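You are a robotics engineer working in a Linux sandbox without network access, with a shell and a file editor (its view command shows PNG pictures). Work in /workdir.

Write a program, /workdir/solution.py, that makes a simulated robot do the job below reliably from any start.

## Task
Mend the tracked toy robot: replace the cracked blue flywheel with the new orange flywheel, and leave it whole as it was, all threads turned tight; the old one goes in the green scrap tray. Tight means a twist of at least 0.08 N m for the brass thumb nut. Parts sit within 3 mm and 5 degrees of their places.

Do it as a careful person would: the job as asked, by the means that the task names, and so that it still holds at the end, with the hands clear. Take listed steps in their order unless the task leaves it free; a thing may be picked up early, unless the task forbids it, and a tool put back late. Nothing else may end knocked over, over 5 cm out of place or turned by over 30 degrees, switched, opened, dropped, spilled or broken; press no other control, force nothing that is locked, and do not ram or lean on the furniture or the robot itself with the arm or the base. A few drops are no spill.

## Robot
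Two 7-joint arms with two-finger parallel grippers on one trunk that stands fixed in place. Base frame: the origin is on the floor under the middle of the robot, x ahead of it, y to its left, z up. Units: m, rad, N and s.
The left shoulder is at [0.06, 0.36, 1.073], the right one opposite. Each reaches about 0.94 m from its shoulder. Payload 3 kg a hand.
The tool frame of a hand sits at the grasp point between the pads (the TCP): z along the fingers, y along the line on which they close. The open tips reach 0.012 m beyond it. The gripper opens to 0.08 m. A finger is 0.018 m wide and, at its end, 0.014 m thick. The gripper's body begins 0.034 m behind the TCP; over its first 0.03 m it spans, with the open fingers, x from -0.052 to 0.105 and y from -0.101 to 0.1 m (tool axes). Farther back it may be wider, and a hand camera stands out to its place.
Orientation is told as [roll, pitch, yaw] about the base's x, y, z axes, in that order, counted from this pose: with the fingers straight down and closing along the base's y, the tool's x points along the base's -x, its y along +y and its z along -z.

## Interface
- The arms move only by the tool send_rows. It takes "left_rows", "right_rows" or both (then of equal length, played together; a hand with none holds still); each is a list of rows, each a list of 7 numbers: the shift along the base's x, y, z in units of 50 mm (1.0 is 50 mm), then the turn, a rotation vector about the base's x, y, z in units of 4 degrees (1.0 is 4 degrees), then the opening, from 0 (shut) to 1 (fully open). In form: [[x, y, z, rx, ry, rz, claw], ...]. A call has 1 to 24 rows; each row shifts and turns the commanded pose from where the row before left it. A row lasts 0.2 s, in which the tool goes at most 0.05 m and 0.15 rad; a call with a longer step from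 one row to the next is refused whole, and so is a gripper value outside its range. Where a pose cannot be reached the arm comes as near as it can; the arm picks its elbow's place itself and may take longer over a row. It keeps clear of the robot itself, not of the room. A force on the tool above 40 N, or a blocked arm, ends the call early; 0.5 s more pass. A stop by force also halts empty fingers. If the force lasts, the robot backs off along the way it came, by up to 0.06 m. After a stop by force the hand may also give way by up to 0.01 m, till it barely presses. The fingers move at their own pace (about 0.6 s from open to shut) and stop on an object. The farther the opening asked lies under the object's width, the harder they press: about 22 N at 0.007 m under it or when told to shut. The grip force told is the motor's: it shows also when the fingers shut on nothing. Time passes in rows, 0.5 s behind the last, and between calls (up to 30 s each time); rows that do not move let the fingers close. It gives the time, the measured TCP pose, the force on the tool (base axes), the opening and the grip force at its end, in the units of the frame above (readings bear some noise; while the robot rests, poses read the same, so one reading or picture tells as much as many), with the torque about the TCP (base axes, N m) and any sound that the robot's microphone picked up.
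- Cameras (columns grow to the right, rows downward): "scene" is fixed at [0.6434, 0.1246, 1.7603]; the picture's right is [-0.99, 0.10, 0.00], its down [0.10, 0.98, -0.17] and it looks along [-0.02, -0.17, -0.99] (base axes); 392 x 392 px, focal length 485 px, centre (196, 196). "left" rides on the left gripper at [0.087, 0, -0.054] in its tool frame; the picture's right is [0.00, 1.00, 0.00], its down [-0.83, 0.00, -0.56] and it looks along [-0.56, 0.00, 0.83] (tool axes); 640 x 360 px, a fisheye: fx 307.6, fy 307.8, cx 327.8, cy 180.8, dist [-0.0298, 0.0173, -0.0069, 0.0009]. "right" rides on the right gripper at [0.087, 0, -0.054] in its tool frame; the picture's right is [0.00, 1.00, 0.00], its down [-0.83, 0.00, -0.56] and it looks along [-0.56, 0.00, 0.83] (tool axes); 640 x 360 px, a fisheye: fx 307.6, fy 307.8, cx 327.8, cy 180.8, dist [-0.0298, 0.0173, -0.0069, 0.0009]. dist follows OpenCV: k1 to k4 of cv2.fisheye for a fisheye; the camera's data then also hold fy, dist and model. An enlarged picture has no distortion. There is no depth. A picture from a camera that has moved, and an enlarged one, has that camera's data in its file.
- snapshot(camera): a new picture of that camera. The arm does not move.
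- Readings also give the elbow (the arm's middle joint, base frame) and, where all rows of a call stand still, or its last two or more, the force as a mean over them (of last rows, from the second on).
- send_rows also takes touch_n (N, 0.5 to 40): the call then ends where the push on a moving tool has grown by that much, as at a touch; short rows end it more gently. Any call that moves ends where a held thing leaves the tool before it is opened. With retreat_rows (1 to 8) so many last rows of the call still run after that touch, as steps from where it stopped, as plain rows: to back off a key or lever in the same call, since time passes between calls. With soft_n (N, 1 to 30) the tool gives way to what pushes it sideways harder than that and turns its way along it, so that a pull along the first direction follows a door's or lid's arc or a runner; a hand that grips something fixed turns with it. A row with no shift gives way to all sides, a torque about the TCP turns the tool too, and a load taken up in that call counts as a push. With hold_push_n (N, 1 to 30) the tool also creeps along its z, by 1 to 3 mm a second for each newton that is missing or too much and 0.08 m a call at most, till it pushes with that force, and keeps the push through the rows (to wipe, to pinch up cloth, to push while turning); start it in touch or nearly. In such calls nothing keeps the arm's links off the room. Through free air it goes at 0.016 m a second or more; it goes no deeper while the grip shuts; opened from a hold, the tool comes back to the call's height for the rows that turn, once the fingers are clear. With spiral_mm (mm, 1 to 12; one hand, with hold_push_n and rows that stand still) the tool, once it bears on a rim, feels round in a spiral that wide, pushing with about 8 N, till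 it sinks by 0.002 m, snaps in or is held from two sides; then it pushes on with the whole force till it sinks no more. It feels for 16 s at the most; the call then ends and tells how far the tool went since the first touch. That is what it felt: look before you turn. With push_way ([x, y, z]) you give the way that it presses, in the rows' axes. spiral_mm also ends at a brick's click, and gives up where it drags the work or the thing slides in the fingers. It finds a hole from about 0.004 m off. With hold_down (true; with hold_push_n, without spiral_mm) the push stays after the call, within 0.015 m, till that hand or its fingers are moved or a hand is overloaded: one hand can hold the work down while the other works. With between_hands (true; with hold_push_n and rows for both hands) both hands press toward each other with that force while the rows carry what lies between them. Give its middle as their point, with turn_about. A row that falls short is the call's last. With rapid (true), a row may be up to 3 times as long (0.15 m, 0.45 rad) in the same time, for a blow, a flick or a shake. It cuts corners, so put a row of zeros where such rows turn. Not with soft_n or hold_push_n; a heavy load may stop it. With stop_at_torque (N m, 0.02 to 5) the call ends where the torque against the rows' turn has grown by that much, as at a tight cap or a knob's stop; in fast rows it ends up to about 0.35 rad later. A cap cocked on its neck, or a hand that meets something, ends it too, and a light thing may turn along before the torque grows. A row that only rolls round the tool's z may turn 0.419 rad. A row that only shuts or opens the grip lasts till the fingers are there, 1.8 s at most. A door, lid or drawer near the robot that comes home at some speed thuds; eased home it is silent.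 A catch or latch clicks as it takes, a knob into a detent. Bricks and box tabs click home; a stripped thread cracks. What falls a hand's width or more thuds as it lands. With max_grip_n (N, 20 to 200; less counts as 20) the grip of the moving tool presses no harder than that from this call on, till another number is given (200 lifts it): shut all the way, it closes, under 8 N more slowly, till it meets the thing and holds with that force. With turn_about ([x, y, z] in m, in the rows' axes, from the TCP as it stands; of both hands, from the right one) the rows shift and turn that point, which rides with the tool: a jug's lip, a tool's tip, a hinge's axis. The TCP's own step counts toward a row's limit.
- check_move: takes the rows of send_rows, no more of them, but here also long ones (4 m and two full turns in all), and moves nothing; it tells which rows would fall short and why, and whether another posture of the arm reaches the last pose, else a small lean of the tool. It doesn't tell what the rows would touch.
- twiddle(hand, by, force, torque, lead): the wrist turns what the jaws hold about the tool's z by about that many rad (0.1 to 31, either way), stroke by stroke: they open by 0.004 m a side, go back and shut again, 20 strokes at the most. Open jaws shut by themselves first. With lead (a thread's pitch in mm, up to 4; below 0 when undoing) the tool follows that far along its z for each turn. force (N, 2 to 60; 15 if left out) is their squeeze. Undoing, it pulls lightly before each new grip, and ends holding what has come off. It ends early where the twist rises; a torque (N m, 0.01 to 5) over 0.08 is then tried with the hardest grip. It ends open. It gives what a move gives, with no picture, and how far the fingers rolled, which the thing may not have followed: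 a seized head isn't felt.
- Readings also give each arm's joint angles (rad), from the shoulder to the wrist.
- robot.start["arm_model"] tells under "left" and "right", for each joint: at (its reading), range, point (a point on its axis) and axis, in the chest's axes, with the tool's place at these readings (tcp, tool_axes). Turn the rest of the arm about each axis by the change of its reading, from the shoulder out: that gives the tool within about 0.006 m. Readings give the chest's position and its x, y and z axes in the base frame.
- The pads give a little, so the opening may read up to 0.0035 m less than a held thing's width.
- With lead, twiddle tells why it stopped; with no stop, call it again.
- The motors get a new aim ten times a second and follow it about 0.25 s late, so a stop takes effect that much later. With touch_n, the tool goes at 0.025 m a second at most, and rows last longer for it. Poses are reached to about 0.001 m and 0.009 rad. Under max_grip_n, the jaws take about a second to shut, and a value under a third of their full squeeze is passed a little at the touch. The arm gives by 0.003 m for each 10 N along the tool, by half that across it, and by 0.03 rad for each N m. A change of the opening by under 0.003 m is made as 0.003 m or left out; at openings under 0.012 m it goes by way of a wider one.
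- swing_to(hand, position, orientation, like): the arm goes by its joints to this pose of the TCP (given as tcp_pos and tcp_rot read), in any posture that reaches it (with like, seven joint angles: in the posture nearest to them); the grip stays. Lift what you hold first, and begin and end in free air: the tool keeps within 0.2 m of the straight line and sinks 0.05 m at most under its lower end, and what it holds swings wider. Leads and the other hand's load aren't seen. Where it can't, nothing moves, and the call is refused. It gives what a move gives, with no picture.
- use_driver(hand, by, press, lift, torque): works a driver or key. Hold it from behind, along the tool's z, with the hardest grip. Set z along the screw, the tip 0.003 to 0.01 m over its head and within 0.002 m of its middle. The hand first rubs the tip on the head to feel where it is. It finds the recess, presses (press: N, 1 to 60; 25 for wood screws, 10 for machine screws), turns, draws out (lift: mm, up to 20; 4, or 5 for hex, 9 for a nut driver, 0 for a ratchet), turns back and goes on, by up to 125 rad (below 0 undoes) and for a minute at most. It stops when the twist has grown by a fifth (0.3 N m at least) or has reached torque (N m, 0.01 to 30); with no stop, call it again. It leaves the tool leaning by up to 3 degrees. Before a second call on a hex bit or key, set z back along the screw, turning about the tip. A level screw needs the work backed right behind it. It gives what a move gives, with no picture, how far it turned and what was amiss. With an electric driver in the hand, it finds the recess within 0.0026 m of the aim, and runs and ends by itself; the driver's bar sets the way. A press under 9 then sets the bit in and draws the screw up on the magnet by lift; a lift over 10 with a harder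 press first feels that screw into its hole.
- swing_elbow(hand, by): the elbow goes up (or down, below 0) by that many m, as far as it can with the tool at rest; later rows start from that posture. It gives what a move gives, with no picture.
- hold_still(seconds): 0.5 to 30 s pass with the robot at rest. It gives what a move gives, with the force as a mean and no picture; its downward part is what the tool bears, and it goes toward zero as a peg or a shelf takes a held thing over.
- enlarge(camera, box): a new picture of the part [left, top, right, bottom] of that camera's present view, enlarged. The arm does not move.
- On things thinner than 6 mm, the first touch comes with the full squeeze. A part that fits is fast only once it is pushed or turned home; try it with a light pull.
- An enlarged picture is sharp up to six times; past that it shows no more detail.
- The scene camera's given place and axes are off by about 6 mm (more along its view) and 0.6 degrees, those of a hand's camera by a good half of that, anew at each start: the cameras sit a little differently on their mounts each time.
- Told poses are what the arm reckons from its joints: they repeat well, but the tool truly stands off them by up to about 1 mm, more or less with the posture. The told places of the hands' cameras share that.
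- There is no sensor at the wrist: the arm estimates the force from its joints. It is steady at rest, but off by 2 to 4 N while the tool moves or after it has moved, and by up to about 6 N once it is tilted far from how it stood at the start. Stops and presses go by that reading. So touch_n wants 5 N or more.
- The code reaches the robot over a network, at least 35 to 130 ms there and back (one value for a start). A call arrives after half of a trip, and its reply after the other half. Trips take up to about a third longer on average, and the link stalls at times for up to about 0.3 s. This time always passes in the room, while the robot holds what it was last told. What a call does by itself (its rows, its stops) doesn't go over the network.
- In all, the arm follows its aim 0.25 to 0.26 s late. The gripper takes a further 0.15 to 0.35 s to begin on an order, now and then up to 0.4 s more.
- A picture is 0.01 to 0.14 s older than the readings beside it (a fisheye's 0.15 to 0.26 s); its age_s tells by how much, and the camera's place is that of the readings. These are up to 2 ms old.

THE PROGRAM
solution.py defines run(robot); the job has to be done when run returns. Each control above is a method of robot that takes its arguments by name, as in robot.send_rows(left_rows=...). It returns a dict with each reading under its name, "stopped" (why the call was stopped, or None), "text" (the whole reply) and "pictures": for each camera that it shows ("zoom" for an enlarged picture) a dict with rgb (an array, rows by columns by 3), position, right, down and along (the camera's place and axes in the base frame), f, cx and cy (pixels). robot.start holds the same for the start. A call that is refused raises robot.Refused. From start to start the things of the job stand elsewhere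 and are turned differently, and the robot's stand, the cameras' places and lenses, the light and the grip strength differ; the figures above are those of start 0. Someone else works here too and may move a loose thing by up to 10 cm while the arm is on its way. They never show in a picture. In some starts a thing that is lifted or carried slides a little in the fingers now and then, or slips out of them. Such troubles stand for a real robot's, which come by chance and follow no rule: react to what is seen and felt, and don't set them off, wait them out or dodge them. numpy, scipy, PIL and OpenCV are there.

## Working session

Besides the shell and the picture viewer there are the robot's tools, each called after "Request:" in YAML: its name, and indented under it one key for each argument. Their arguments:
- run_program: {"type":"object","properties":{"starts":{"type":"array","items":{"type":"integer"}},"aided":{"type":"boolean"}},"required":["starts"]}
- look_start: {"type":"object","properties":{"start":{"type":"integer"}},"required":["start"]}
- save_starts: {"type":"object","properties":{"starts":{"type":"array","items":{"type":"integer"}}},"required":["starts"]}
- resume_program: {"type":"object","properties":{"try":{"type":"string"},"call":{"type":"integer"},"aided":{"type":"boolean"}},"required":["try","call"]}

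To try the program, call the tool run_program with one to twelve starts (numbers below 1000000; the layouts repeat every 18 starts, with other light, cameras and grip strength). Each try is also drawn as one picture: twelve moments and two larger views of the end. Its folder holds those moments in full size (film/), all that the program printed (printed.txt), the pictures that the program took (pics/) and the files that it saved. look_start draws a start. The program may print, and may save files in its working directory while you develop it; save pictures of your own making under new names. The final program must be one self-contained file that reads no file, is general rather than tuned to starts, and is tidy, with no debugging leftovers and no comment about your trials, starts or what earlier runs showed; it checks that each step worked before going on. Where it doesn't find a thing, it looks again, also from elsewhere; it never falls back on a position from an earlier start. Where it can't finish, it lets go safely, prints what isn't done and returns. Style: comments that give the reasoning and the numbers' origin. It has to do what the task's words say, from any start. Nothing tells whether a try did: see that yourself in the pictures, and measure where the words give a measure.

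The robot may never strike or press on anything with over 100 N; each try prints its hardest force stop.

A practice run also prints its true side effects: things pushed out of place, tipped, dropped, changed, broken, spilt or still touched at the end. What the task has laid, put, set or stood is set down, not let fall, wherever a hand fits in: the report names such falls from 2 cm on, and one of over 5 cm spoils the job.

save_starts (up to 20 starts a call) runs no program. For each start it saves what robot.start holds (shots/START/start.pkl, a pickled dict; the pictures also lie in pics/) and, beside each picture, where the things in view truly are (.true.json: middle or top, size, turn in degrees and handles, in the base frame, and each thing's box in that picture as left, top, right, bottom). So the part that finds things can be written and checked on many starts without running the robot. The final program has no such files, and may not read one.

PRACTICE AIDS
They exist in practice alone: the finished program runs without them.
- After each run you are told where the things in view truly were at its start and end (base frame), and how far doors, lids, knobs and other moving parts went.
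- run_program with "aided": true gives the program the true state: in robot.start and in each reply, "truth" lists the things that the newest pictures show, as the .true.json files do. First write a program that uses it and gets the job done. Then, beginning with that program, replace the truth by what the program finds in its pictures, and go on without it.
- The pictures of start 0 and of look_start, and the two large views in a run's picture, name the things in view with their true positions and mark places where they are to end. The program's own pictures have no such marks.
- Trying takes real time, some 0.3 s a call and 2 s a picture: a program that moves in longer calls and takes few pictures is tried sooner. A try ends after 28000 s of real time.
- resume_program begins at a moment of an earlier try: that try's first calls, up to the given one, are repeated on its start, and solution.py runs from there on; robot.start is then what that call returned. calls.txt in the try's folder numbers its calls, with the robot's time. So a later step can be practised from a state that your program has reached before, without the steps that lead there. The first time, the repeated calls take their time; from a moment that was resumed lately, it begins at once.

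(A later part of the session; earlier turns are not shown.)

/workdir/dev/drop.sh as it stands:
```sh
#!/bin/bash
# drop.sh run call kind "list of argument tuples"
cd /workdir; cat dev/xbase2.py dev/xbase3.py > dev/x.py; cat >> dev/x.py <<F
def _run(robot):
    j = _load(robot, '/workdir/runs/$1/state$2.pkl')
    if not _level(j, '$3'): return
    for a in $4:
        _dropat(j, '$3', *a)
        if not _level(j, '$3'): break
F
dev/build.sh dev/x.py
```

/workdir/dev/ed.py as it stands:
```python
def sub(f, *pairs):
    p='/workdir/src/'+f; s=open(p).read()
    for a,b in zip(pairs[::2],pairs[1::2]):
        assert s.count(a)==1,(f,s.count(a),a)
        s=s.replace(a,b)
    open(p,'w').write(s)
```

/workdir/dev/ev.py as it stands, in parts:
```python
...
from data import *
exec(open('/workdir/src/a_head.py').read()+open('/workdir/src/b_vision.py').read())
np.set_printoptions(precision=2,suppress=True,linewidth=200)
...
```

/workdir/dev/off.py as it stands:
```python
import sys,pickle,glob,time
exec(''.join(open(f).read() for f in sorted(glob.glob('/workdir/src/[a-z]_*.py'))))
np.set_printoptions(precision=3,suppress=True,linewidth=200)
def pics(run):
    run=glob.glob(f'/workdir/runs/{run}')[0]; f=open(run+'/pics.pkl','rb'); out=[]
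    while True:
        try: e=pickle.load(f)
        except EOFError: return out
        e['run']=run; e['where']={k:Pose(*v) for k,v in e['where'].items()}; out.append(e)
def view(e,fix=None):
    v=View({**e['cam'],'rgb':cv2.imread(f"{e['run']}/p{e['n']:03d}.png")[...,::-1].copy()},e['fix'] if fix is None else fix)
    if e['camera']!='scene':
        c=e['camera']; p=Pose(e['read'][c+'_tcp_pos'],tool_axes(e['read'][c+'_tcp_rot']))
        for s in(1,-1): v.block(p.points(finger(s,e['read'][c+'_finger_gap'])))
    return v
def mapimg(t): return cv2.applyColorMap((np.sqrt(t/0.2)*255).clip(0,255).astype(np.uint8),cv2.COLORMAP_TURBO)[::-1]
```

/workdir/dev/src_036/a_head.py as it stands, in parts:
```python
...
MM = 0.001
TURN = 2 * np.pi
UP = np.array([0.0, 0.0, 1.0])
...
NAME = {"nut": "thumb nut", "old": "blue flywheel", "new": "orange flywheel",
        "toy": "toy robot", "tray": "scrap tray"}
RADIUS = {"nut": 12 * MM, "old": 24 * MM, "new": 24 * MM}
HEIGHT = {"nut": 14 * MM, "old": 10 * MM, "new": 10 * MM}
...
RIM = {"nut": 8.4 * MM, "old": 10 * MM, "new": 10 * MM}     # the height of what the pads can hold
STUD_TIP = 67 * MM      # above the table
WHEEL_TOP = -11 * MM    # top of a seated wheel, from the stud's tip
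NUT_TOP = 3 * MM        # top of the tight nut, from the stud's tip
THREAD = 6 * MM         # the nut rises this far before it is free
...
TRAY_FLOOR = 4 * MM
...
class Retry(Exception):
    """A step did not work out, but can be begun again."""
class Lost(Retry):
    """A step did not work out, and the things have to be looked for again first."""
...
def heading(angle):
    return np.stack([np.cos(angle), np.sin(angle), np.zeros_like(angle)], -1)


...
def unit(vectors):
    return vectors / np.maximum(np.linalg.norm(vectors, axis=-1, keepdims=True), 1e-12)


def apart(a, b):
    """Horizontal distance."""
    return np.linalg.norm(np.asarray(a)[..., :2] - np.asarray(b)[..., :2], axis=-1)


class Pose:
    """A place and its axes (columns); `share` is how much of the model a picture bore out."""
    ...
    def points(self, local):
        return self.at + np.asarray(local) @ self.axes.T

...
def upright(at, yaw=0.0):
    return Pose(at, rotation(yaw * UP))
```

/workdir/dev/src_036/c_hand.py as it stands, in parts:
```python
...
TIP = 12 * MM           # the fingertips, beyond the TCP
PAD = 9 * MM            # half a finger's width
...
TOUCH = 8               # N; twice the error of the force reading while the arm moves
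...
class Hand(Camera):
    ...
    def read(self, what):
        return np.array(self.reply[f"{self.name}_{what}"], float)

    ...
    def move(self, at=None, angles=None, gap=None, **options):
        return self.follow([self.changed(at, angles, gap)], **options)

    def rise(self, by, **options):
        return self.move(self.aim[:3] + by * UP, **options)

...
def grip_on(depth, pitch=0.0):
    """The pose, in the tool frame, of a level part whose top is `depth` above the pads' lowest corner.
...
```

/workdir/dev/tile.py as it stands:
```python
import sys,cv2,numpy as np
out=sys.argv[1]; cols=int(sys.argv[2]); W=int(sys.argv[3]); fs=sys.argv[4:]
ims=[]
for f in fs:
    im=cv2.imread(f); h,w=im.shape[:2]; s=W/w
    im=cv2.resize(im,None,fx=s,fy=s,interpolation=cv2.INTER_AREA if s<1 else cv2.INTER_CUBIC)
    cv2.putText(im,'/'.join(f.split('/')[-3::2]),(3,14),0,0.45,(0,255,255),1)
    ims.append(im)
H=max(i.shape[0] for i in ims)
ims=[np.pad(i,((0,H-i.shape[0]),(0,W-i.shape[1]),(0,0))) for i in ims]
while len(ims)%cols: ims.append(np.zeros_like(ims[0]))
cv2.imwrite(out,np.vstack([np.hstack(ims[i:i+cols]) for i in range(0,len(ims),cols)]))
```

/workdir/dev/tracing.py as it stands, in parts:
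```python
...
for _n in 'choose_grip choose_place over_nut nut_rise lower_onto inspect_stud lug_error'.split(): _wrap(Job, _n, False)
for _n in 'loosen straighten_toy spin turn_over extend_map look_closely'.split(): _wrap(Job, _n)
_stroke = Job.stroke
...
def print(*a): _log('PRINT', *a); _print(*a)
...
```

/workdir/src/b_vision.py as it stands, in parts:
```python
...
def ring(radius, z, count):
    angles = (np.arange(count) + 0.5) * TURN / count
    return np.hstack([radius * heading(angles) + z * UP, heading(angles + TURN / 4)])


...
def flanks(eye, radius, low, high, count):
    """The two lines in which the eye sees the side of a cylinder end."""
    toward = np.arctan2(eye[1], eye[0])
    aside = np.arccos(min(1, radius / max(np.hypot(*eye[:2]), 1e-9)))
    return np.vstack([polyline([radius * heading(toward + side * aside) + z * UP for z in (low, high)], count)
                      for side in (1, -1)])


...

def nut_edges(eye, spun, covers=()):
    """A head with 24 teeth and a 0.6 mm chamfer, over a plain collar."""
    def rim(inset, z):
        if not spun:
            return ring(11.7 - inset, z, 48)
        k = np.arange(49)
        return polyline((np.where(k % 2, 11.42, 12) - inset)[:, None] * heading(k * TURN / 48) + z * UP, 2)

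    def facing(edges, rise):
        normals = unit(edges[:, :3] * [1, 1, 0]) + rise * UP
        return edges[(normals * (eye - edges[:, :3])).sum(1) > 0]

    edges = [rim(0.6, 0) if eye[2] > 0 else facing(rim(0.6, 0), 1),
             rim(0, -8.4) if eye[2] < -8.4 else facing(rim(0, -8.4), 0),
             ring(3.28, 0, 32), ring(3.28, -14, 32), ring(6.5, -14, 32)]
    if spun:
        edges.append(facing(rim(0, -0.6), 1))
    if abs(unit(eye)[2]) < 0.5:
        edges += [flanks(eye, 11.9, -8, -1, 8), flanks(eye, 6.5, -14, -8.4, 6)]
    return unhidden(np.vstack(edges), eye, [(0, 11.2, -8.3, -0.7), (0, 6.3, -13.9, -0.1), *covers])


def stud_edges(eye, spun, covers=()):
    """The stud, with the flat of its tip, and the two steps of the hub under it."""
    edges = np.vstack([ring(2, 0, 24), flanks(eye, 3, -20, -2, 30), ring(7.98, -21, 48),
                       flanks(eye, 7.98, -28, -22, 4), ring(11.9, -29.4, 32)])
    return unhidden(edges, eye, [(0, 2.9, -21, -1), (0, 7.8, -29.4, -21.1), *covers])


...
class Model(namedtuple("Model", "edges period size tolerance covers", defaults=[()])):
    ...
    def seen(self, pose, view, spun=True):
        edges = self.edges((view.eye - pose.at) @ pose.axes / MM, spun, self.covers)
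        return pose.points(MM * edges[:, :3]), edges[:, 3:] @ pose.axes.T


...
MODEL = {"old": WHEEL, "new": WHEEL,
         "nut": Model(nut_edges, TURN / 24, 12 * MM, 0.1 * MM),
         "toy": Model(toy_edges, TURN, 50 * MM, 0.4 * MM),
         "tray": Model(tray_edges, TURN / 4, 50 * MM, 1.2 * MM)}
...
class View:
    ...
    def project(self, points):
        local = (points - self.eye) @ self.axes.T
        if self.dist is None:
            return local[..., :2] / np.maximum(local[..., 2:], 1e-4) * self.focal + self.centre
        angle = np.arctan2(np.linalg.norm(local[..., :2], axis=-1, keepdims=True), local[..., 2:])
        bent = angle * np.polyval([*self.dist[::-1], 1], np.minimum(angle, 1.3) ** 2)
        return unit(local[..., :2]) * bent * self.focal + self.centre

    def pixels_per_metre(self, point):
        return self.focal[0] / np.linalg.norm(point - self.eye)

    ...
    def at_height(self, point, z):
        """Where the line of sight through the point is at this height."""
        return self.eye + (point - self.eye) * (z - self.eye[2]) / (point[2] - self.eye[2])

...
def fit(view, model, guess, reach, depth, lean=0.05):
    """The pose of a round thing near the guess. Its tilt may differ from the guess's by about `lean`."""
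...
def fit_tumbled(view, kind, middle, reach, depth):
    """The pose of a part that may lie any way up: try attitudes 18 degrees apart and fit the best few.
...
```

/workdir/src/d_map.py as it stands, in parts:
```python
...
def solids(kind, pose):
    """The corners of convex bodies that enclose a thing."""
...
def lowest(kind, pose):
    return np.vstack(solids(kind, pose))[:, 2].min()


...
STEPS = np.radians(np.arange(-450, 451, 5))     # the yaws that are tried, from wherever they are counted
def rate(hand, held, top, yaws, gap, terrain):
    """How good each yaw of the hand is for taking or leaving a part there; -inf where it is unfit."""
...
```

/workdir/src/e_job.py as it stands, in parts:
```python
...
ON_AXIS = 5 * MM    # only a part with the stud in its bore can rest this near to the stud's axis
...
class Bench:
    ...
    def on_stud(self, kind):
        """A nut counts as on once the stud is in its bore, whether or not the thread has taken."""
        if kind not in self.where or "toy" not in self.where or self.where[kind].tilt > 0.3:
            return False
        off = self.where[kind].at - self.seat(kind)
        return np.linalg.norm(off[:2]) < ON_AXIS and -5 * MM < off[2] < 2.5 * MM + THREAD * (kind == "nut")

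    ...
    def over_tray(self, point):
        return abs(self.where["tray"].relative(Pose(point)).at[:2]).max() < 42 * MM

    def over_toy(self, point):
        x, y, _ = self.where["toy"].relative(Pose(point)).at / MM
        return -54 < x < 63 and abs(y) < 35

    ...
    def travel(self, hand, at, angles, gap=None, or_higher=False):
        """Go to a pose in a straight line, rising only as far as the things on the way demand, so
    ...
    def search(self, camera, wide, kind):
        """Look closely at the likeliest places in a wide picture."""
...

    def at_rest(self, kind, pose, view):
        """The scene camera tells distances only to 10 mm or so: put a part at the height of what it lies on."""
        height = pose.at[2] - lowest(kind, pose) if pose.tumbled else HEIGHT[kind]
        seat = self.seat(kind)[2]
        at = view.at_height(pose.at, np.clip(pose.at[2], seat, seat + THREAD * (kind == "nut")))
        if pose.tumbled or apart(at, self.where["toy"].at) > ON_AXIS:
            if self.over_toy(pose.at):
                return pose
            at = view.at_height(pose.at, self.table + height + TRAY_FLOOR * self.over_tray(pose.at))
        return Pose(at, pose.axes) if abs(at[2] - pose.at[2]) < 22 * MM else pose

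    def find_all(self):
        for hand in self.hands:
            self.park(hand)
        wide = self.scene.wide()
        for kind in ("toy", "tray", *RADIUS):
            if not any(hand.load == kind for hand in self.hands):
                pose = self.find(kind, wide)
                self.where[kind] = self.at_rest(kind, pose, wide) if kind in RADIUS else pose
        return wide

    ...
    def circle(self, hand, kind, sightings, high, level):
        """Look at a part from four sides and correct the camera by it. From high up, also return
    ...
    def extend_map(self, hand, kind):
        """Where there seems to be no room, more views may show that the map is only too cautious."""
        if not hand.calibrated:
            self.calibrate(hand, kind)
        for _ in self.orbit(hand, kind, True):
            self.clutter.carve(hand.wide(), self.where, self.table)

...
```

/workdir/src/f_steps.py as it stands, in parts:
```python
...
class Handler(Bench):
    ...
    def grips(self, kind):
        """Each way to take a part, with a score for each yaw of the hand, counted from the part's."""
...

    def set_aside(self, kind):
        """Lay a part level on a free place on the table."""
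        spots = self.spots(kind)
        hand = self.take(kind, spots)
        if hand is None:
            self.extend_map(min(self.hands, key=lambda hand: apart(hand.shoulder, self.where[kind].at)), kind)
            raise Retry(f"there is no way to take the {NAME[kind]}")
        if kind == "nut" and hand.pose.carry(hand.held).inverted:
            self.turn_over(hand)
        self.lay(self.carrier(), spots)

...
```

```bash
cd /workdir; grep -n -E "DROP|STATE|TUMBLED|choose_grip" runs/039_start2053/trace.txt | cut -c1-200 | sed -n 1,40p; ls runs/039_start2053 | tr '\n' ' '
```

```text
1: 177.1 STATE 1
3: 177.1   choose_grip nut [Place([0.712, 0.001, 0.815]) Place([0.712, 0.016, 0.815]) Place([0.712, -0.014, 0.815])] -> Grip(left lean 0.00 yaw -2.51 w 0.024)
11: 198.6 DROP (3, 10)
21: 205.0     TUMBLED pic7 nut <[0.6269, 0.0081, 0.8829] yaw 74.9 tilt 88.8 s 0.26> 0.9s
23: 205.0     TUMBLED pic8 nut <[0.6922, 0.0131, 0.8111] yaw 4.8 tilt 39.2 s 0.78> 0.8s
32: 205.0 STATE 24
37: 212.8     choose_grip nut [Place([0.712, 0.016, 0.815]) Place([0.712, 0.001, 0.815]) Place([0.712, 0.031, 0.815])] -> Grip(left lean 0.20 yaw -0.87 w 0.024)
50: 235.8 STATE 43
52: 235.8   choose_grip nut [Place([0.697, 0.091, 0.815]) Place([0.697, 0.106, 0.815]) Place([0.712, 0.076, 0.815])] -> Grip(left lean 0.00 yaw -1.91 w 0.024)
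60: 257.6 DROP (-5, 20)
70: 262.9     TUMBLED pic23 nut <[0.6337, 0.0164, 0.8858] yaw 140.4 tilt 93.4 s 0.44> 0.8s
72: 262.9     TUMBLED pic24 nut <[0.663, 0.0266, 0.7936] yaw 63.9 tilt 87.9 s 0.68> 0.8s
81: 262.9 STATE 66
86: 270.5       TUMBLED pic27 nut <[0.6662, 0.0444, 0.7731] yaw -33.2 tilt 125.4 s 0.39> 3.3s
88: 277.9       TUMBLED pic28 nut <[0.6646, 0.0182, 0.8071] yaw -46.5 tilt 87.2 s 0.27> 3.2s
89: 277.9     choose_grip nut [Place([0.712, 0.016, 0.815]) Place([0.712, 0.031, 0.815]) Place([0.712, 0.001, 0.815])] -> None
97: 300.3       TUMBLED pic33 nut <[0.6659, 0.059, 0.7625] yaw -36.1 tilt 127.4 s 0.45> 2.8s
98: 300.3     choose_grip nut [Place([0.712, 0.016, 0.815]) Place([0.712, 0.031, 0.815]) Place([0.712, 0.001, 0.815])] -> None
106: 326.5       TUMBLED pic38 nut <[0.682, 0.0441, 0.774] yaw -32.1 tilt 126.2 s 0.36> 3.2s
108: 333.7       TUMBLED pic39 nut <[0.6617, 0.0249, 0.8129] yaw 67.1 tilt 89.8 s 0.65> 3.2s
109: 333.7     choose_grip nut [Place([0.712, 0.016, 0.815]) Place([0.712, 0.031, 0.815]) Place([0.712, 0.001, 0.815])] -> None
117: 356.0       TUMBLED pic44 nut <[0.6625, 0.0431, 0.7997] yaw -7.4 tilt 53.1 s 0.41> 3.1s
119: 363.2       TUMBLED pic45 nut <[0.6744, 0.0148, 0.7794] yaw -30.9 tilt 127.8 s 0.28> 3.0s
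120: 363.2     choose_grip nut [Place([0.712, 0.016, 0.815]) Place([0.712, 0.031, 0.815]) Place([0.712, 0.001, 0.815])] -> None
128: 386.3       TUMBLED pic50 nut <[0.6396, 0.0022, 0.83] yaw 49.9 tilt 107.2 s 0.40> 3.2s
130: 393.5       TUMBLED pic51 nut <[0.6805, 0.0124, 0.7735] yaw -19.2 tilt 91.2 s 0.27> 3.1s
131: 393.5     choose_grip nut [Place([0.712, 0.016, 0.815]) Place([0.712, 0.031, 0.815]) Place([0.712, 0.001, 0.815])] -> None
139: 415.8       TUMBLED pic56 nut <[0.6635, 0.0419, 0.799] yaw -15.4 tilt 54.8 s 0.40> 2.5s
140: 415.8     choose_grip nut [Place([0.712, 0.016, 0.815]) Place([0.712, 0.031, 0.815]) Place([0.712, 0.001, 0.815])] -> None
148: 441.7       TUMBLED pic61 nut <[0.6664, 0.0218, 0.8063] yaw 35.6 tilt 72.9 s 0.34> 3.2s
150: 448.9       TUMBLED pic62 nut <[0.6623, 0.0246, 0.8112] yaw 72.8 tilt 91.1 s 0.47> 3.0s
151: 448.9     choose_grip nut [Place([0.712, 0.016, 0.815]) Place([0.712, 0.031, 0.815]) Place([0.712, 0.001, 0.815])] -> None
159: 471.3       TUMBLED pic67 nut <[0.6379, -0.0024, 0.838] yaw 52.9 tilt 107.0 s 0.41> 3.2s
161: 478.5       TUMBLED pic68 nut <[0.665, 0.0168, 0.8067] yaw -47.8 tilt 88.3 s 0.27> 3.1s
162: 478.5     choose_grip nut [Place([0.712, 0.016, 0.815]) Place([0.712, 0.031, 0.815]) Place([0.712, 0.001, 0.815])] -> None
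166: 499.6 STATE 163
calls.txt film film.png map.png p001.png p002.png p003.png p004.png p005.png p006.png p007.png p008.png p009.png p010.png p011.png p012.png p013.png p014.png p015.png p016.png p017.png p018.png p019.png p020.png p021.png p022.png p023.png p024.png p025.png p026.png p027.png p028.png p029.png p030.png p031.png p032.png p033.png p034.png p035.png p036.png p037.png p038.png p039.png p040.png p041.png p042.png p043.png p044.png p045.png p046.png p047.png p048.png p049.png p050.png p051.png p052.png p053.png p054.png p055.png p056.png p057.png p058.png p059.png p060.png p061.png p062.png p063.png p064.png p065.png p066.png p067.png p068.png p069.png p070.png p071.png p072.png pics pics.pkl printed.txt solution.py state1.pkl state163.pkl state24.pkl state43.pkl state66.pkl trace.txt 
```

```bash
cd /workdir; r=runs/039_start2053; python3 dev/tile.py dev/t.png 3 420 $r/p024.png $r/p027.png $r/p028.png $r/p033.png $r/p039.png $r/p062.png; sed -n 82,100p $r/trace.txt | cut -c1-180
```

```text
 262.9 set_aside nut
 262.9   take nut [Place([0.712, 0.016, 0.815]) Place([0.712, 0.031, 0.815]) Place([0.712, 0.001, 0.815])]
 262.9     look_closely nut
 270.5       fit pic27 nut <[0.6649, 0.0422, 0.7978] yaw 64.8 tilt 89.6 s 0.32> off [3.5, 17.5, -14.9]
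 270.5       TUMBLED pic27 nut <[0.6662, 0.0444, 0.7731] yaw -33.2 tilt 125.4 s 0.39> 3.3s
 277.9       fit pic28 nut <[0.6616, 0.0248, 0.8129] yaw 67.6 tilt 89.9 s 0.52> off [0.2, -0.0, 0.2]
 277.9       TUMBLED pic28 nut <[0.6646, 0.0182, 0.8071] yaw -46.5 tilt 87.2 s 0.27> 3.2s
 277.9     choose_grip nut [Place([0.712, 0.016, 0.815]) Place([0.712, 0.031, 0.815]) Place([0.712, 0.001, 0.815])] -> None
 277.9   extend_map left nut
 297.9 PRINT    - there is no way to take the thumb nut.
 297.9 back_off
 297.9 set_aside nut
 297.9   take nut [Place([0.712, 0.016, 0.815]) Place([0.712, 0.031, 0.815]) Place([0.712, 0.001, 0.815])]
 297.9     look_closely nut
 300.3       fit pic33 nut <[0.6617, 0.0234, 0.8146] yaw 73.6 tilt 90.6 s 0.52> off [0.1, -1.4, 1.7]
 300.3       TUMBLED pic33 nut <[0.6659, 0.059, 0.7625] yaw -36.1 tilt 127.4 s 0.45> 2.8s
 300.3     choose_grip nut [Place([0.712, 0.016, 0.815]) Place([0.712, 0.031, 0.815]) Place([0.712, 0.001, 0.815])] -> None
 300.3   extend_map left nut
 324.2 PRINT    - there is no way to take the thumb nut.
```

View /workdir/dev/t.png

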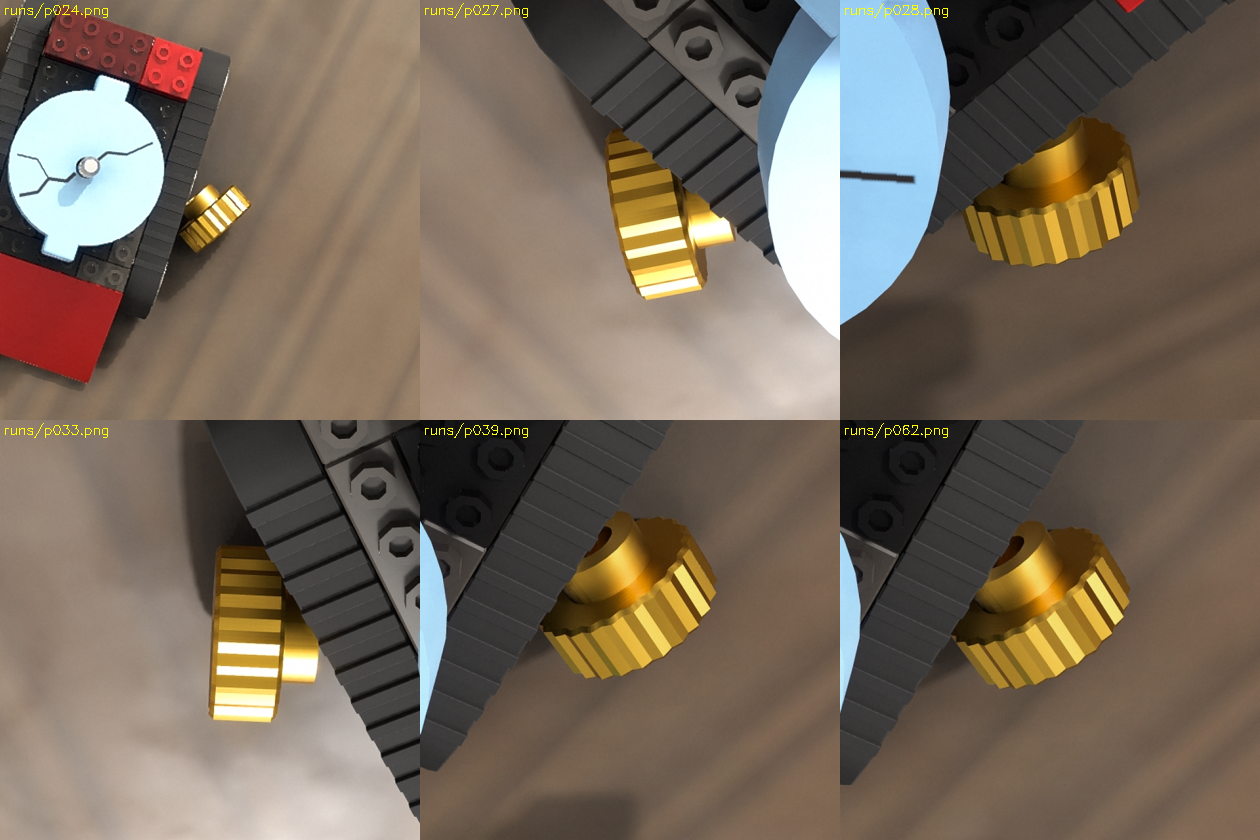

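```bash
cd /workdir; python3 - <<'E'
exec(open('dev/ed.py').read())
sub('f_steps.py', """    def set_aside(self, kind):
""", '''    def draw_clear(self, hand, kind):
        """Where no finger fits beside a part, rest the shut fingertips on it and draw it into the open."""
        terrain, corners = self.terrain(kind), np.vstack(solids(kind, self.where[kind]))
        top = corners[corners[:, 2] > corners[:, 2].max() - 2 * MM].mean(0)
        ways = heading(np.arange(16) * TURN / 16)
        blocked = terrain.top(top + (RADIUS[kind] + 10 * MM) * ways, 3 * MM) > corners[:, 2].min() + 8 * MM
        away = -unit(ways[blocked].sum(0))
        top += 2 / 3 * PAD * away       # the edge of the fingertips is enough, and keeps them off the obstacle
        scores = rate(hand, grip_on(0), top, STEPS, 0, terrain)
        if blocked.any() and scores.max() > -np.inf:
            self.travel(hand, top + (TIP + 15 * MM) * UP, [0, 0, STEPS[scores.argmax()]], gap=0)
            if not hand.rise(-22 * MM, step=1.5 * MM, touch_n=TOUCH):
                hand.move(hand.aim[:3] + 20 * MM * away - 2 * MM * UP, step=4 * MM)
            self.fallen.add(kind)

    def set_aside(self, kind):
''', """            self.extend_map(min(self.hands, key=lambda hand: apart(hand.shoulder, self.where[kind].at)), kind)
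            raise Retry(f"there is no way to take the {NAME[kind]}")
""", """            hand = min(self.hands, key=lambda hand: apart(hand.shoulder, self.where[kind].at))
            self.extend_map(hand, kind)
            if not self.on_stud(kind) and not any(self.grips(kind)):
                self.draw_clear(hand, kind)
            raise Lost(f"there is no way to take the {NAME[kind]} where it lies")
""")
E
sed -i "s/extend_map look_closely'/extend_map look_closely draw_clear'/" dev/tracing.py
dev/drop.sh 039_start2053 66 nut "[((0,30),),((28,5),),((-30,5),),((-42,10),),((20,22),),((-22,22),),((45,5),)]"; sed -n '1,3p;105,112p;170,176p' runs/039_start2053/calls.txt | cut -c1-120; wc -l runs/039_start2053/calls.txt
```

```text
1969 solution.py
1 1.9 s send_rows
2 4.3 s send_rows
3 4.3 s snapshot
105 175.8 s send_rows
106 177.1 s send_rows
107 177.2 s enlarge
108 177.3 s snapshot
109 183.7 s send_rows
110 185.4 s send_rows
111 185.5 s enlarge
112 187.2 s send_rows
170 263.5 s enlarge
171 264.6 s enlarge
172 265.6 s enlarge
173 265.8 s enlarge
174 270.5 s send_rows
175 270.5 s enlarge
176 277.9 s send_rows
270 runs/039_start2053/calls.txt
```

Request:
resume_program:
  try: "039_start2053"
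  call: 173
  aided: true

```text
start 2053: the program ran to its end; ended at 447 s after 95 calls; force stops 0; side effects: none; picture: runs/040_start2053/film.png
truly, at the start (base frame, m): tracked toy robot middle [0.612, 0.015, 0.833], turned -93.0 degrees; orange flywheel middle [0.708, 0.218, 0.805], turned -86.0 degrees; brass thumb nut middle [0.612, 0.019, 0.863], turned -93.0 degrees; cracked blue flywheel middle [0.612, 0.019, 0.851], turned -93.0 degrees; green scrap tray top [0.69, -0.13, 0.804], turned -87.0 degrees; green scrap tray middle [0.69, -0.13, 0.813], turned -87.0 degrees; blue armour brick middle [0.891, 0.375, 0.842], turned 10.0 degrees; white flipper toy robot rear wheels middle [0.894, 0.375, 0.811], turned to -0.0 degrees (shut 0.0, open 360.0); blue score dial middle [0.903, -0.169, 0.817], turned to 0.0 degrees (shut 0.0, open 200.0)
truly, at the end (base frame, m): 
truly, parts that move: white flipper toy robot rear wheels turns from 0 (shut) to 360 (open) degrees: -0 at the start, -0 to -0 on the way, -0 at the end; blue score dial turns from 0 (shut) to 200 (open) degrees: 0 at the start, 0 to 0 on the way, 0 at the end; red score dial turns from 0 (shut) to 200 (open) degrees: 0 at the start, 0 to 0 on the way, 0 at the end; white flipper toy robot front wheels turns from 0 (shut) to 360 (open) degrees: -0 at the start, -0 to -0 on the way, -0 at the end; grey scoop of the white robot turns from 0 (shut) to 70 (open) degrees: -0 at the start, -0 to -0 on the way, -0 at the end
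   - there is no way to take the thumb nut where it lies.
   - there is no way to take the thumb nut where it lies.
   - there is no way to take the thumb nut where it lies.
   - there is no way to take the thumb nut where it lies.
   FAILED []
```

```bash
cd /workdir; cut -c1-190 runs/040_start2053/trace.txt | grep -v -E "find (toy|tray|old|new)|fit_flat|wheel|  -> " | sed -n 1,70p
```

```text
 262.9 set_aside nut
 262.9   take nut [Place([0.712, 0.016, 0.815]) Place([0.712, 0.031, 0.815]) Place([0.712, 0.001, 0.815])]
 262.9     look_closely nut
 270.2       fit pic1 nut <[0.6648, 0.0464, 0.7916] yaw 66.4 tilt 89.9 s 0.35> off [3.3, 21.6, -21.1]
 270.2       TUMBLED pic1 nut <[0.6674, 0.0524, 0.779] yaw 66.4 tilt 90.0 s 0.37> 2.7s
 277.1       fit pic2 nut <[0.6617, 0.0249, 0.8128] yaw 67.6 tilt 90.0 s 0.50> off [0.2, 0.2, 0.1]
 277.1       TUMBLED pic2 nut <[0.6615, 0.0211, 0.8139] yaw -46.9 tilt 87.7 s 0.29> 2.8s
 283.9       fit pic3 nut <[0.6623, 0.0256, 0.8123] yaw 68.1 tilt 90.2 s 0.82> off [0.9, 0.8, -0.4]
 283.9       TUMBLED pic3 nut <[0.6623, 0.0256, 0.8123] yaw 68.6 tilt 90.2 s 0.82> 2.5s
 283.9     choose_grip nut [Place([0.712, 0.016, 0.815]) Place([0.712, 0.031, 0.815]) Place([0.712, 0.001, 0.815])] -> None
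 283.9   extend_map left nut
 301.0   draw_clear left nut
 308.8     STOP left stopped in row 13 (left hand): the force on the tool changed by as much as  goal [ 0.665   0.0296  0.8288  0.      0.     -0.2618  0.    ] at [0.6655 0.0284 0.8358] F [-
 310.5 PRINT    - there is no way to take the thumb nut where it lies.
 310.5 back_off
 311.9 find_all
 315.9   find nut pic8
 315.9     fit pic11 nut <[0.6619, 0.0234, 0.8111] yaw 64.4 tilt 88.7 s 0.73> off [-0.4, -2.2, -1.5]
 315.9     TUMBLED pic11 nut <[0.6622, 0.0239, 0.8069] yaw 63.5 tilt 87.7 s 0.64> 0.7s
 315.9 set_aside nut
 315.9   take nut [Place([0.712, 0.016, 0.815]) Place([0.712, 0.031, 0.815]) Place([0.712, 0.001, 0.815])]
 315.9     look_closely nut
 322.5       fit pic14 nut <[0.6617, 0.0225, 0.8125] yaw 67.5 tilt 89.9 s 0.68> off [-0.1, -0.7, -0.1]
 322.5       TUMBLED pic14 nut <[0.6656, 0.0504, 0.7854] yaw -12.1 tilt 55.0 s 0.46> 2.2s
 322.5     choose_grip nut [Place([0.712, 0.016, 0.815]) Place([0.712, 0.031, 0.815]) Place([0.712, 0.001, 0.815])] -> None
 322.5   extend_map left nut
 345.8   draw_clear left nut
 352.4     STOP left stopped in row 14 (left hand): the force on the tool changed by as much as  goal [0.6631 0.0238 0.8285 0.     0.     0.0873 0.    ] at [0.6634 0.024  0.8353] F [-1.3  0.
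 354.2 PRINT    - there is no way to take the thumb nut where it lies.
 354.2 back_off
 355.5 find_all
 360.2   find nut pic19
 360.2     fit pic22 nut <[0.6518, 0.016, 0.8106] yaw 67.0 tilt 89.7 s 0.19> off [-9.9, -6.6, -1.9]
 360.2     TUMBLED pic22 nut <[0.638, 0.0196, 0.8114] yaw -136.0 tilt 93.6 s 0.33> 0.7s
 360.2     fit pic23 nut <[0.6794, 0.0303, 0.771] yaw -6.1 tilt 3.1 s 0.55> off [7.4, 6.3, -64.6]
 360.2     TUMBLED pic23 nut <[0.6793, 0.0302, 0.7589] yaw -6.0 tilt 179.6 s 0.94> 0.6s
 360.2 set_aside nut
 360.2   take nut [Place([0.712, 0.031, 0.815]) Place([0.712, 0.016, 0.815]) Place([0.712, 0.046, 0.815])]
 360.2     look_closely nut
 367.5       fit pic26 nut <[0.6876, 0.0347, 0.7654] yaw -1.4 tilt 178.0 s 0.22> off [8.3, 4.5, 6.5]
 367.5       TUMBLED pic26 nut <[0.6653, 0.0268, 0.7803] yaw 52.9 tilt 89.7 s 0.32> 1.9s
 374.0       fit pic27 nut <[0.6788, 0.0223, 0.7648] yaw 0.6 tilt 179.4 s 0.14> off [-0.5, -7.9, 5.9]
 374.0       TUMBLED pic27 nut <[0.6877, 0.02, 0.7487] yaw 31.4 tilt 123.7 s 0.16> 1.8s
 379.7       fit pic28 nut <[0.678, 0.0258, 0.7776] yaw -4.0 tilt 177.8 s 0.17> off [-1.2, -4.4, 18.7]
 379.7       TUMBLED pic28 nut <[0.6539, 0.004, 0.7408] yaw -18.9 tilt 55.3 s 0.18> 1.9s
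 385.4       fit pic29 nut <[0.6769, 0.0248, 0.7884] yaw -7.9 tilt 179.3 s 0.20> off [-2.3, -5.4, 29.5]
 385.4       TUMBLED pic29 nut <[0.673, 0.0344, 0.7742] yaw -122.9 tilt 160.2 s 0.24> 1.8s
 385.4     choose_grip nut [Place([0.712, 0.031, 0.815]) Place([0.712, 0.016, 0.815]) Place([0.712, 0.046, 0.815])] -> None
 385.4   extend_map left nut
 400.5   draw_clear left nut
 400.5 PRINT    - there is no way to take the thumb nut where it lies.
 400.5 back_off
 400.5 find_all
 404.3   find nut pic34
 404.3     fit pic37 nut <[0.6793, 0.0302, 0.759] yaw -6.1 tilt 179.5 s 0.92> off [-0.0, 0.0, 0.1]
 404.3 set_aside nut
 404.3   take nut [Place([0.712, 0.031, 0.815]) Place([0.712, 0.016, 0.815]) Place([0.712, 0.046, 0.815])]
 404.3     look_closely nut
 409.1       fit pic40 nut <[0.6864, 0.0412, 0.7556] yaw -10.3 tilt 179.6 s 0.23> off [7.2, 11.0, -3.4]
 409.1       TUMBLED pic40 nut <[0.6768, 0.0287, 0.8018] yaw -58.9 tilt 142.1 s 0.38> 1.7s
 414.8       fit pic41 nut <[0.6777, 0.0295, 0.7886] yaw -6.4 tilt 179.3 s 0.16> off [-1.6, -0.7, 29.6]
 414.8       TUMBLED pic41 nut <[0.7007, 0.0066, 0.75] yaw 9.0 tilt 71.4 s 0.23> 1.8s
 420.4       fit pic42 nut <[0.6771, 0.0339, 0.7867] yaw -3.3 tilt 177.8 s 0.16> off [-2.2, 3.7, 27.7]
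 420.4       TUMBLED pic42 nut <[0.6708, 0.0286, 0.7678] yaw -31.8 tilt 122.7 s 0.21> 1.8s
 426.1       fit pic43 nut <[0.6874, 0.035, 0.7755] yaw -5.3 tilt 178.7 s 0.12> off [8.2, 4.8, 16.5]
 426.1       TUMBLED pic43 nut <[0.6752, 0.0322, 0.7684] yaw 132.9 tilt 128.1 s 0.20> 1.8s
 426.1     choose_grip nut [Place([0.712, 0.031, 0.815]) Place([0.712, 0.016, 0.815]) Place([0.712, 0.046, 0.815])] -> None
 426.1   extend_map left nut
 441.2   draw_clear left nut
 441.2 PRINT    - there is no way to take the thumb nut where it lies.
```

```bash
cd /workdir; cat > dev/m7.py <<'E'
exec(open('/workdir/dev/off.py').read())
P={e['n']:e for e in pics('040_start2053')}
ims=[]
for n,pose in ((23,P[26]['where']['nut']),(37,P[40]['where']['nut'])):
    v=view(P[n])
    for p in (pose,Pose(v.at_height(pose.at,0.8005),pose.axes)):
        pts,_=MODEL['nut'].seen(p,v); c=v.project(p.at); w=1.5*v.pixels_per_metre(p.at)*0.012; k=300/w
        M=np.array([[k,0,-k*(c[0]-w)],[0,k,-k*(c[1]-w)]],float); im=cv2.warpAffine(v.rgb,M,(600,600),flags=cv2.INTER_CUBIC)
        for q in v.project(pts): cv2.circle(im,tuple(int(round(x)) for x in M@[*q,1]),2,(0,0,255),-1)
        ims.append(im[...,::-1])
cv2.imwrite('dev/t.png',np.hstack(ims[2:]))
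E
python3 dev/m7.py
```

```text
(no output)
```

View /workdir/dev/t.png

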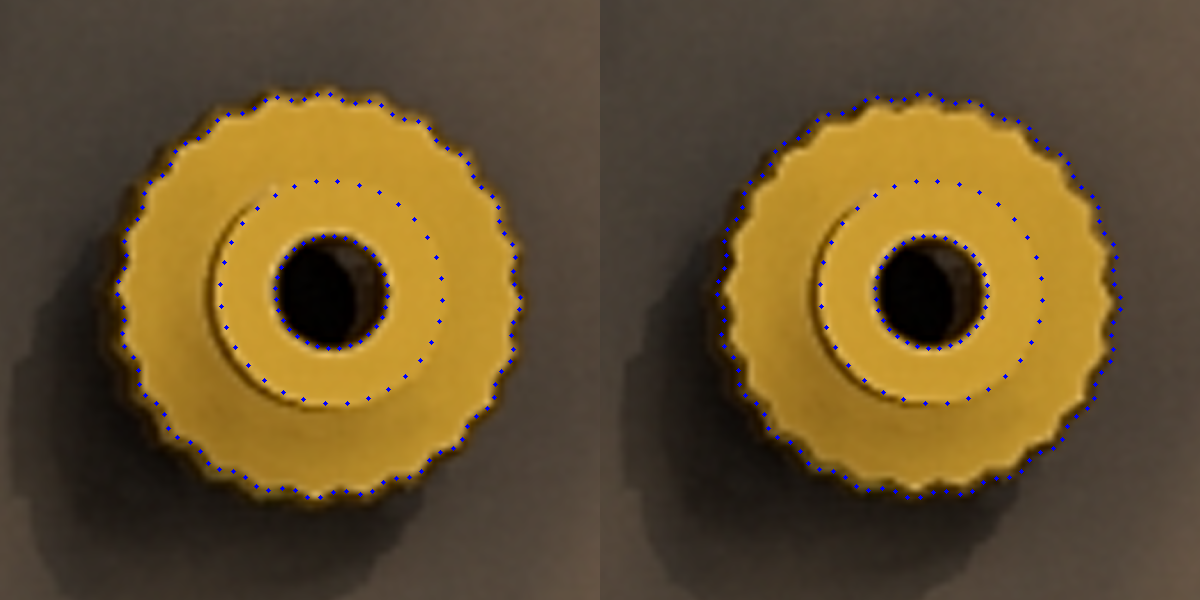

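```bash
cd /workdir; python3 - <<'E'
exec(open('dev/ed.py').read())
sub('b_vision.py', '''    """A head with 24 teeth and a 0.6 mm chamfer, over a plain collar."""''', '''    """A head 9 mm high, with 24 teeth and 0.6 mm chamfers, over a plain collar."""''',
"""    edges = [rim(0.6, 0) if eye[2] > 0 else facing(rim(0.6, 0), 1),
             rim(0, -8.4) if eye[2] < -8.4 else facing(rim(0, -8.4), 0),
             ring(3.28, 0, 32), ring(3.28, -14, 32), ring(6.5, -14, 32)]
    if spun:
        edges.append(facing(rim(0, -0.6), 1))
""", """    up, near, far = (1, 0, -9) if eye[2] > -4.5 else (-1, -9, 0)    # the head's faces, as the eye has them
    edges = [facing(rim(0.6, near), up) if -9 <= eye[2] <= 0 else rim(0.6, near), facing(rim(0, far + 0.6 * up), 0),
             ring(3.28, 0, 32), ring(3.28, -14, 32), ring(6.5, -14, 32)]
    if spun:
        edges.append(facing(rim(0, near - 0.6 * up), up))
""", "flanks(eye, 6.5, -14, -8.4, 6)", "flanks(eye, 6.5, -14, -9, 6)")
s=open('src/e_job.py').read(); a=s.index('    def at_rest('); b=s.index('    def find_all(')
s=s[:a]+'''    def at_rest(self, kind, pose, view):
        """The scene camera tells distances only to 10 mm or so: put a part at the height of what it lies on."""
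        seat = self.seat(kind)[2]
        at = view.at_height(pose.at, np.clip(pose.at[2], seat, seat + THREAD * (kind == "nut")))
        if pose.tumbled or apart(at, self.where["toy"].at) > ON_AXIS or pose.at[2] < at[2] - 22 * MM:
            middle = pose.points(-HEIGHT[kind] / 2 * UP)
            floors = (TRACK_TOP, STUD_TIP) if self.over_toy(middle) else [TRAY_FLOOR * self.over_tray(middle)] * 2
            foot = lowest(kind, pose) - self.table
            at = view.at_height(pose.at, pose.at[2] - foot + np.clip(foot, *floors))
        # If it is much higher than that, it lies on something else.
        return Pose(at, pose.axes) if pose.at[2] < at[2] + 22 * MM else pose

'''+s[b:]
open('src/e_job.py','w').write(s)
sub('a_head.py', "STUD_TIP = 67 * MM      # above the table\n", "STUD_TIP = 67 * MM      # above the table\nTRACK_TOP = 24 * MM     # above the table\n")
E
cat > dev/m8.py <<'E'
exec(open('/workdir/dev/off.py').read())
import re
for run in ('040_start2053','039_start2053','036_start9060','036_start7058','026_start1','028_start1'):
    P={e['n']:e for e in pics(run)}
    for l in open(f'/workdir/runs/{run}/trace.txt'):
        m=re.search(r'TUMBLED pic(\d+) nut <\[(.*?)\] yaw (\S+) tilt (\S+) s (\S+)>',l)
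        if m and float(m[5])>0.6:
            n=int(m[1]); at=np.array(eval(m[2])); v=view(P[n]); tilt=float(m[4])
            mid=at-[0,0,0.007*np.cos(np.radians(tilt))]
            if P[n]['camera']=='scene' and mid[2]<0.79: mid=v.at_height(mid,0.81)
            t=fit_tumbled(v,'nut',mid,12*MM,40*MM if P[n]['camera']=='scene' else 20*MM); u=fit(v,MODEL['nut'],upright(mid+0.007*UP),12*MM,12*MM)
            print(run,n,P[n]['camera'],'was',at[2],tilt,m[5],'now',round(t.at[2],4),round(np.degrees(t.tilt)),round(t.share,2),'upright',round(u.share,2))
E
python3 dev/m8.py
```

```text
040_start2053 3 left was 0.8123 90.2 0.82 now 0.8123 90 0.82 upright 0.3
040_start2053 11 scene was 0.8069 87.7 0.64 now 0.8116 89 0.62 upright 0.28
040_start2053 23 scene was 0.7589 179.6 0.94 now 0.8045 179 0.51 upright 0.37
039_start2053 8 scene was 0.8111 39.2 0.78 now 0.8129 39 0.77 upright 0.27
039_start2053 24 scene was 0.7936 87.9 0.68 now 0.7962 88 0.55 upright 0.3
039_start2053 39 left was 0.8129 89.8 0.65 now 0.8128 90 0.7 upright 0.21
036_start9060 67 scene was 0.7862 177.9 0.78 now 0.7897 178 0.6 upright 0.57
036_start9060 70 left was 0.8008 179.8 0.86 now 0.8007 180 0.88 upright 0.53
036_start9060 71 left was 0.8005 179.8 0.83 now 0.8005 180 0.89 upright 0.71
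036_start7058 76 scene was 0.817 4.2 0.64 now 0.8171 5 0.62 upright 0.6
028_start1 1 left was 0.8011 179.9 0.86 now 0.801 180 0.89 upright 0.45
028_start1 15 scene was 0.8161 0.7 0.65 now 0.8126 3 0.69 upright 0.64
028_start1 25 scene was 0.815 89.8 0.75 now 0.8139 90 0.75 upright 0.3
028_start1 29 left was 0.8126 90.0 0.82 now 0.8126 90 0.39 upright 0.19
028_start1 32 left was 0.8139 0.2 0.91 now 0.8139 0 0.92 upright 0.92
```

```bash
cd /workdir; cat > dev/m7.py <<'E'
exec(open('/workdir/dev/off.py').read())
import re
ims=[]
for run,n in (('040_start2053',23),('028_start1',29),('036_start9060',67),('036_start9060',70),('040_start2053',3),('036_start7058',76)):
    P={e['n']:e for e in pics(run)}; v=view(P[n])
    m=re.search(rf'TUMBLED pic({n}) nut <\[(.*?)\] yaw (\S+) tilt (\S+) s (\S+)>',open(f'/workdir/runs/{run}/trace.txt').read())
    at=np.array(eval(m[2])); tilt=float(m[4]); mid=at-[0,0,0.007*np.cos(np.radians(tilt))]
    if P[n]['camera']=='scene' and mid[2]<0.8: mid=v.at_height(mid,0.807)
    p=fit_tumbled(v,'nut',mid,12*MM,40*MM if P[n]['camera']=='scene' else 20*MM); print(run,n,p.at,p.share,(v.eye-p.at)@p.axes/MM)
    pts,_=MODEL['nut'].seen(p,v); c=v.project(mid); w=1.6*v.pixels_per_metre(p.at)*0.012; k=250/w
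    M=np.array([[k,0,-k*(c[0]-w)],[0,k,-k*(c[1]-w)]],float); im=cv2.warpAffine(v.rgb,M,(500,500),flags=cv2.INTER_CUBIC)
    for q in v.project(pts): cv2.circle(im,tuple(int(round(x)) for x in M@[*q,1]),1,(0,0,255),-1)
    ims.append(im[...,::-1])
cv2.imwrite('dev/t.png',np.vstack([np.hstack(ims[:3]),np.hstack(ims[3:])]))
E
python3 dev/m7.py
```

```text
040_start2053 23 [0.675 0.026 0.804] 0.52973163 [ -69.12   108.073 -974.465]
028_start1 29 [0.622 0.161 0.813] 0.39410892 [-46.91   99.619 -35.013]
036_start9060 67 [0.684 0.014 0.793] 0.61681634 [   6.358  -25.12  -915.671]
036_start9060 70 [0.687 0.016 0.801] 0.87791497 [ -80.323  -22.387 -110.974]
040_start2053 3 [0.662 0.026 0.812] 0.8223076 [-97.556 104.328  15.159]
036_start7058 76 [0.595 0.189 0.817] 0.6246924 [ 18.256  14.994 952.121]
```

View /workdir/dev/t.png

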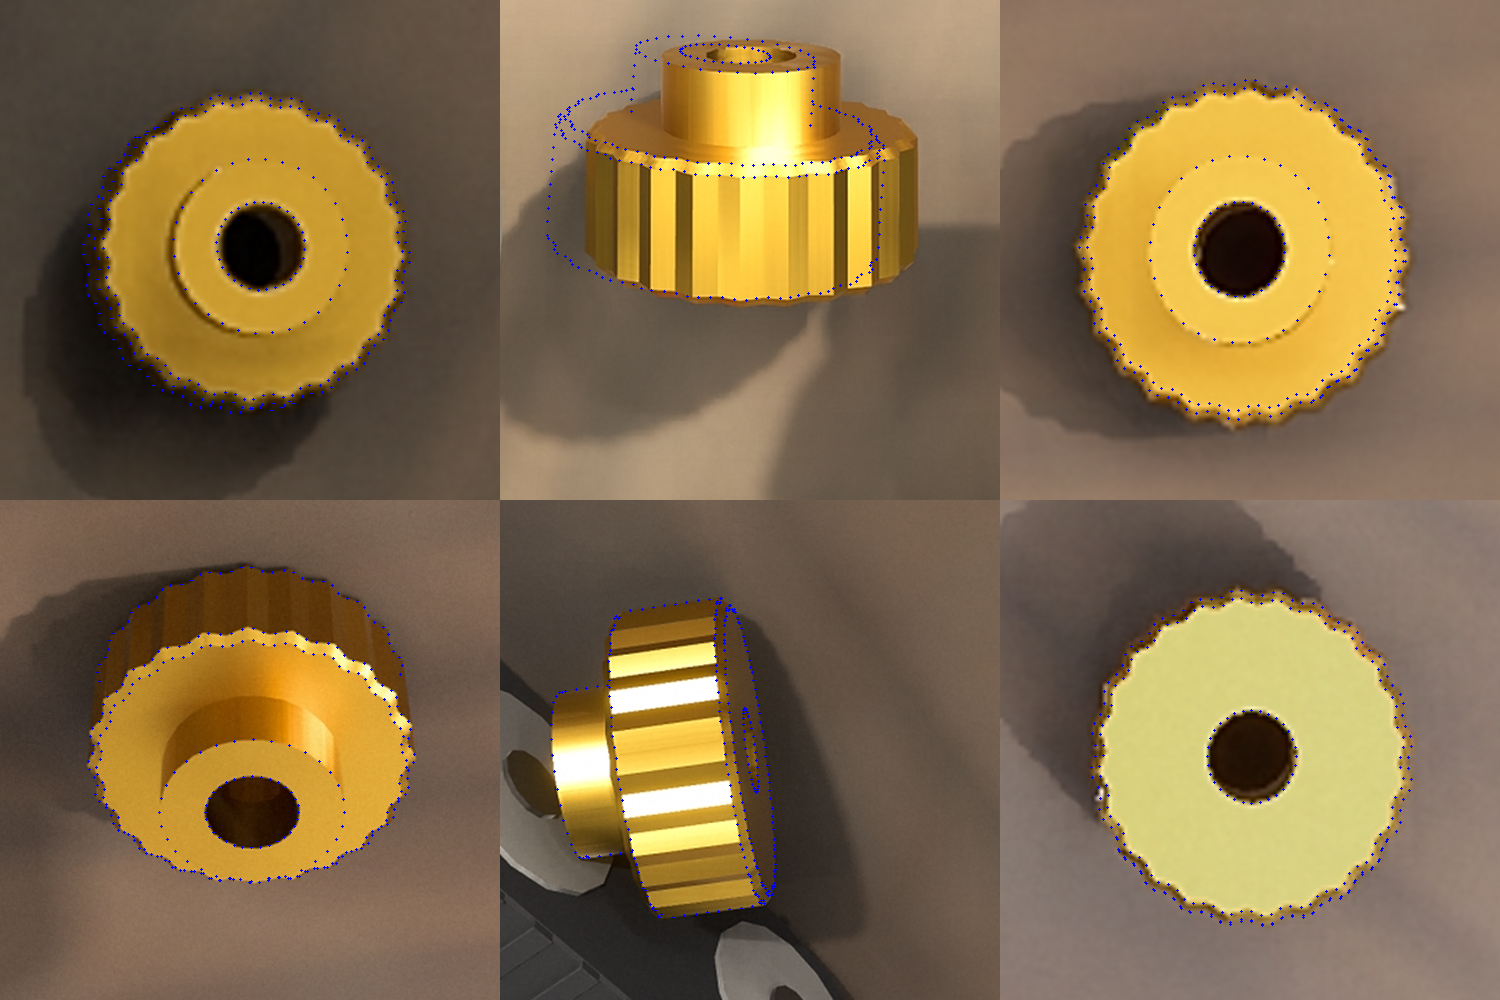

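```bash
cd /workdir; python3 - <<'E'
old=open('dev/src_036/b_vision.py').read(); new=open('src/b_vision.py').read()
f=lambda s:(s.index('def nut_edges'),s.index('def stud_edges'))
a,b=f(old); c,d=f(new)
open('src/b_vision.py','w').write(new[:c]+old[a:b]+new[d:])
exec(open('dev/ed.py').read())
sub('e_job.py', "tells distances only to 10 mm or so: put a part", "tells distances only roughly: put a part")
E
diff dev/src_036/b_vision.py src/b_vision.py; dev/drop.sh 039_start2053 66 nut "[((0,30),),((28,5),),((-30,5),),((-42,10),),((20,22),),((-22,22),),((45,5),)]"
```

```text
308a309,313
> 
>     def merit(pose):
>         # Seen within 20 degrees of edge-on, a wheel is only two lines, which any board's edge would match.
>         return pose.share * (kind == "nut" or abs(unit(view.eye - pose.at) @ pose.axes[:, 2]) > 0.35)
> 
314,316c319,321
<     found.sort(key=lambda pose: -pose.share)
<     return max((fit(view, model, pose, 3 * MM, min(depth, 20 * MM), lean=0.2) for pose in found[:5]),
<                key=lambda pose: pose.share)
---
>     found.sort(key=merit)
>     best = max((fit(view, model, pose, 3 * MM, min(depth, 20 * MM), lean=0.2) for pose in found[-5:]), key=merit)
>     return Pose(best.at, best.axes, merit(best))
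1971 solution.py
```

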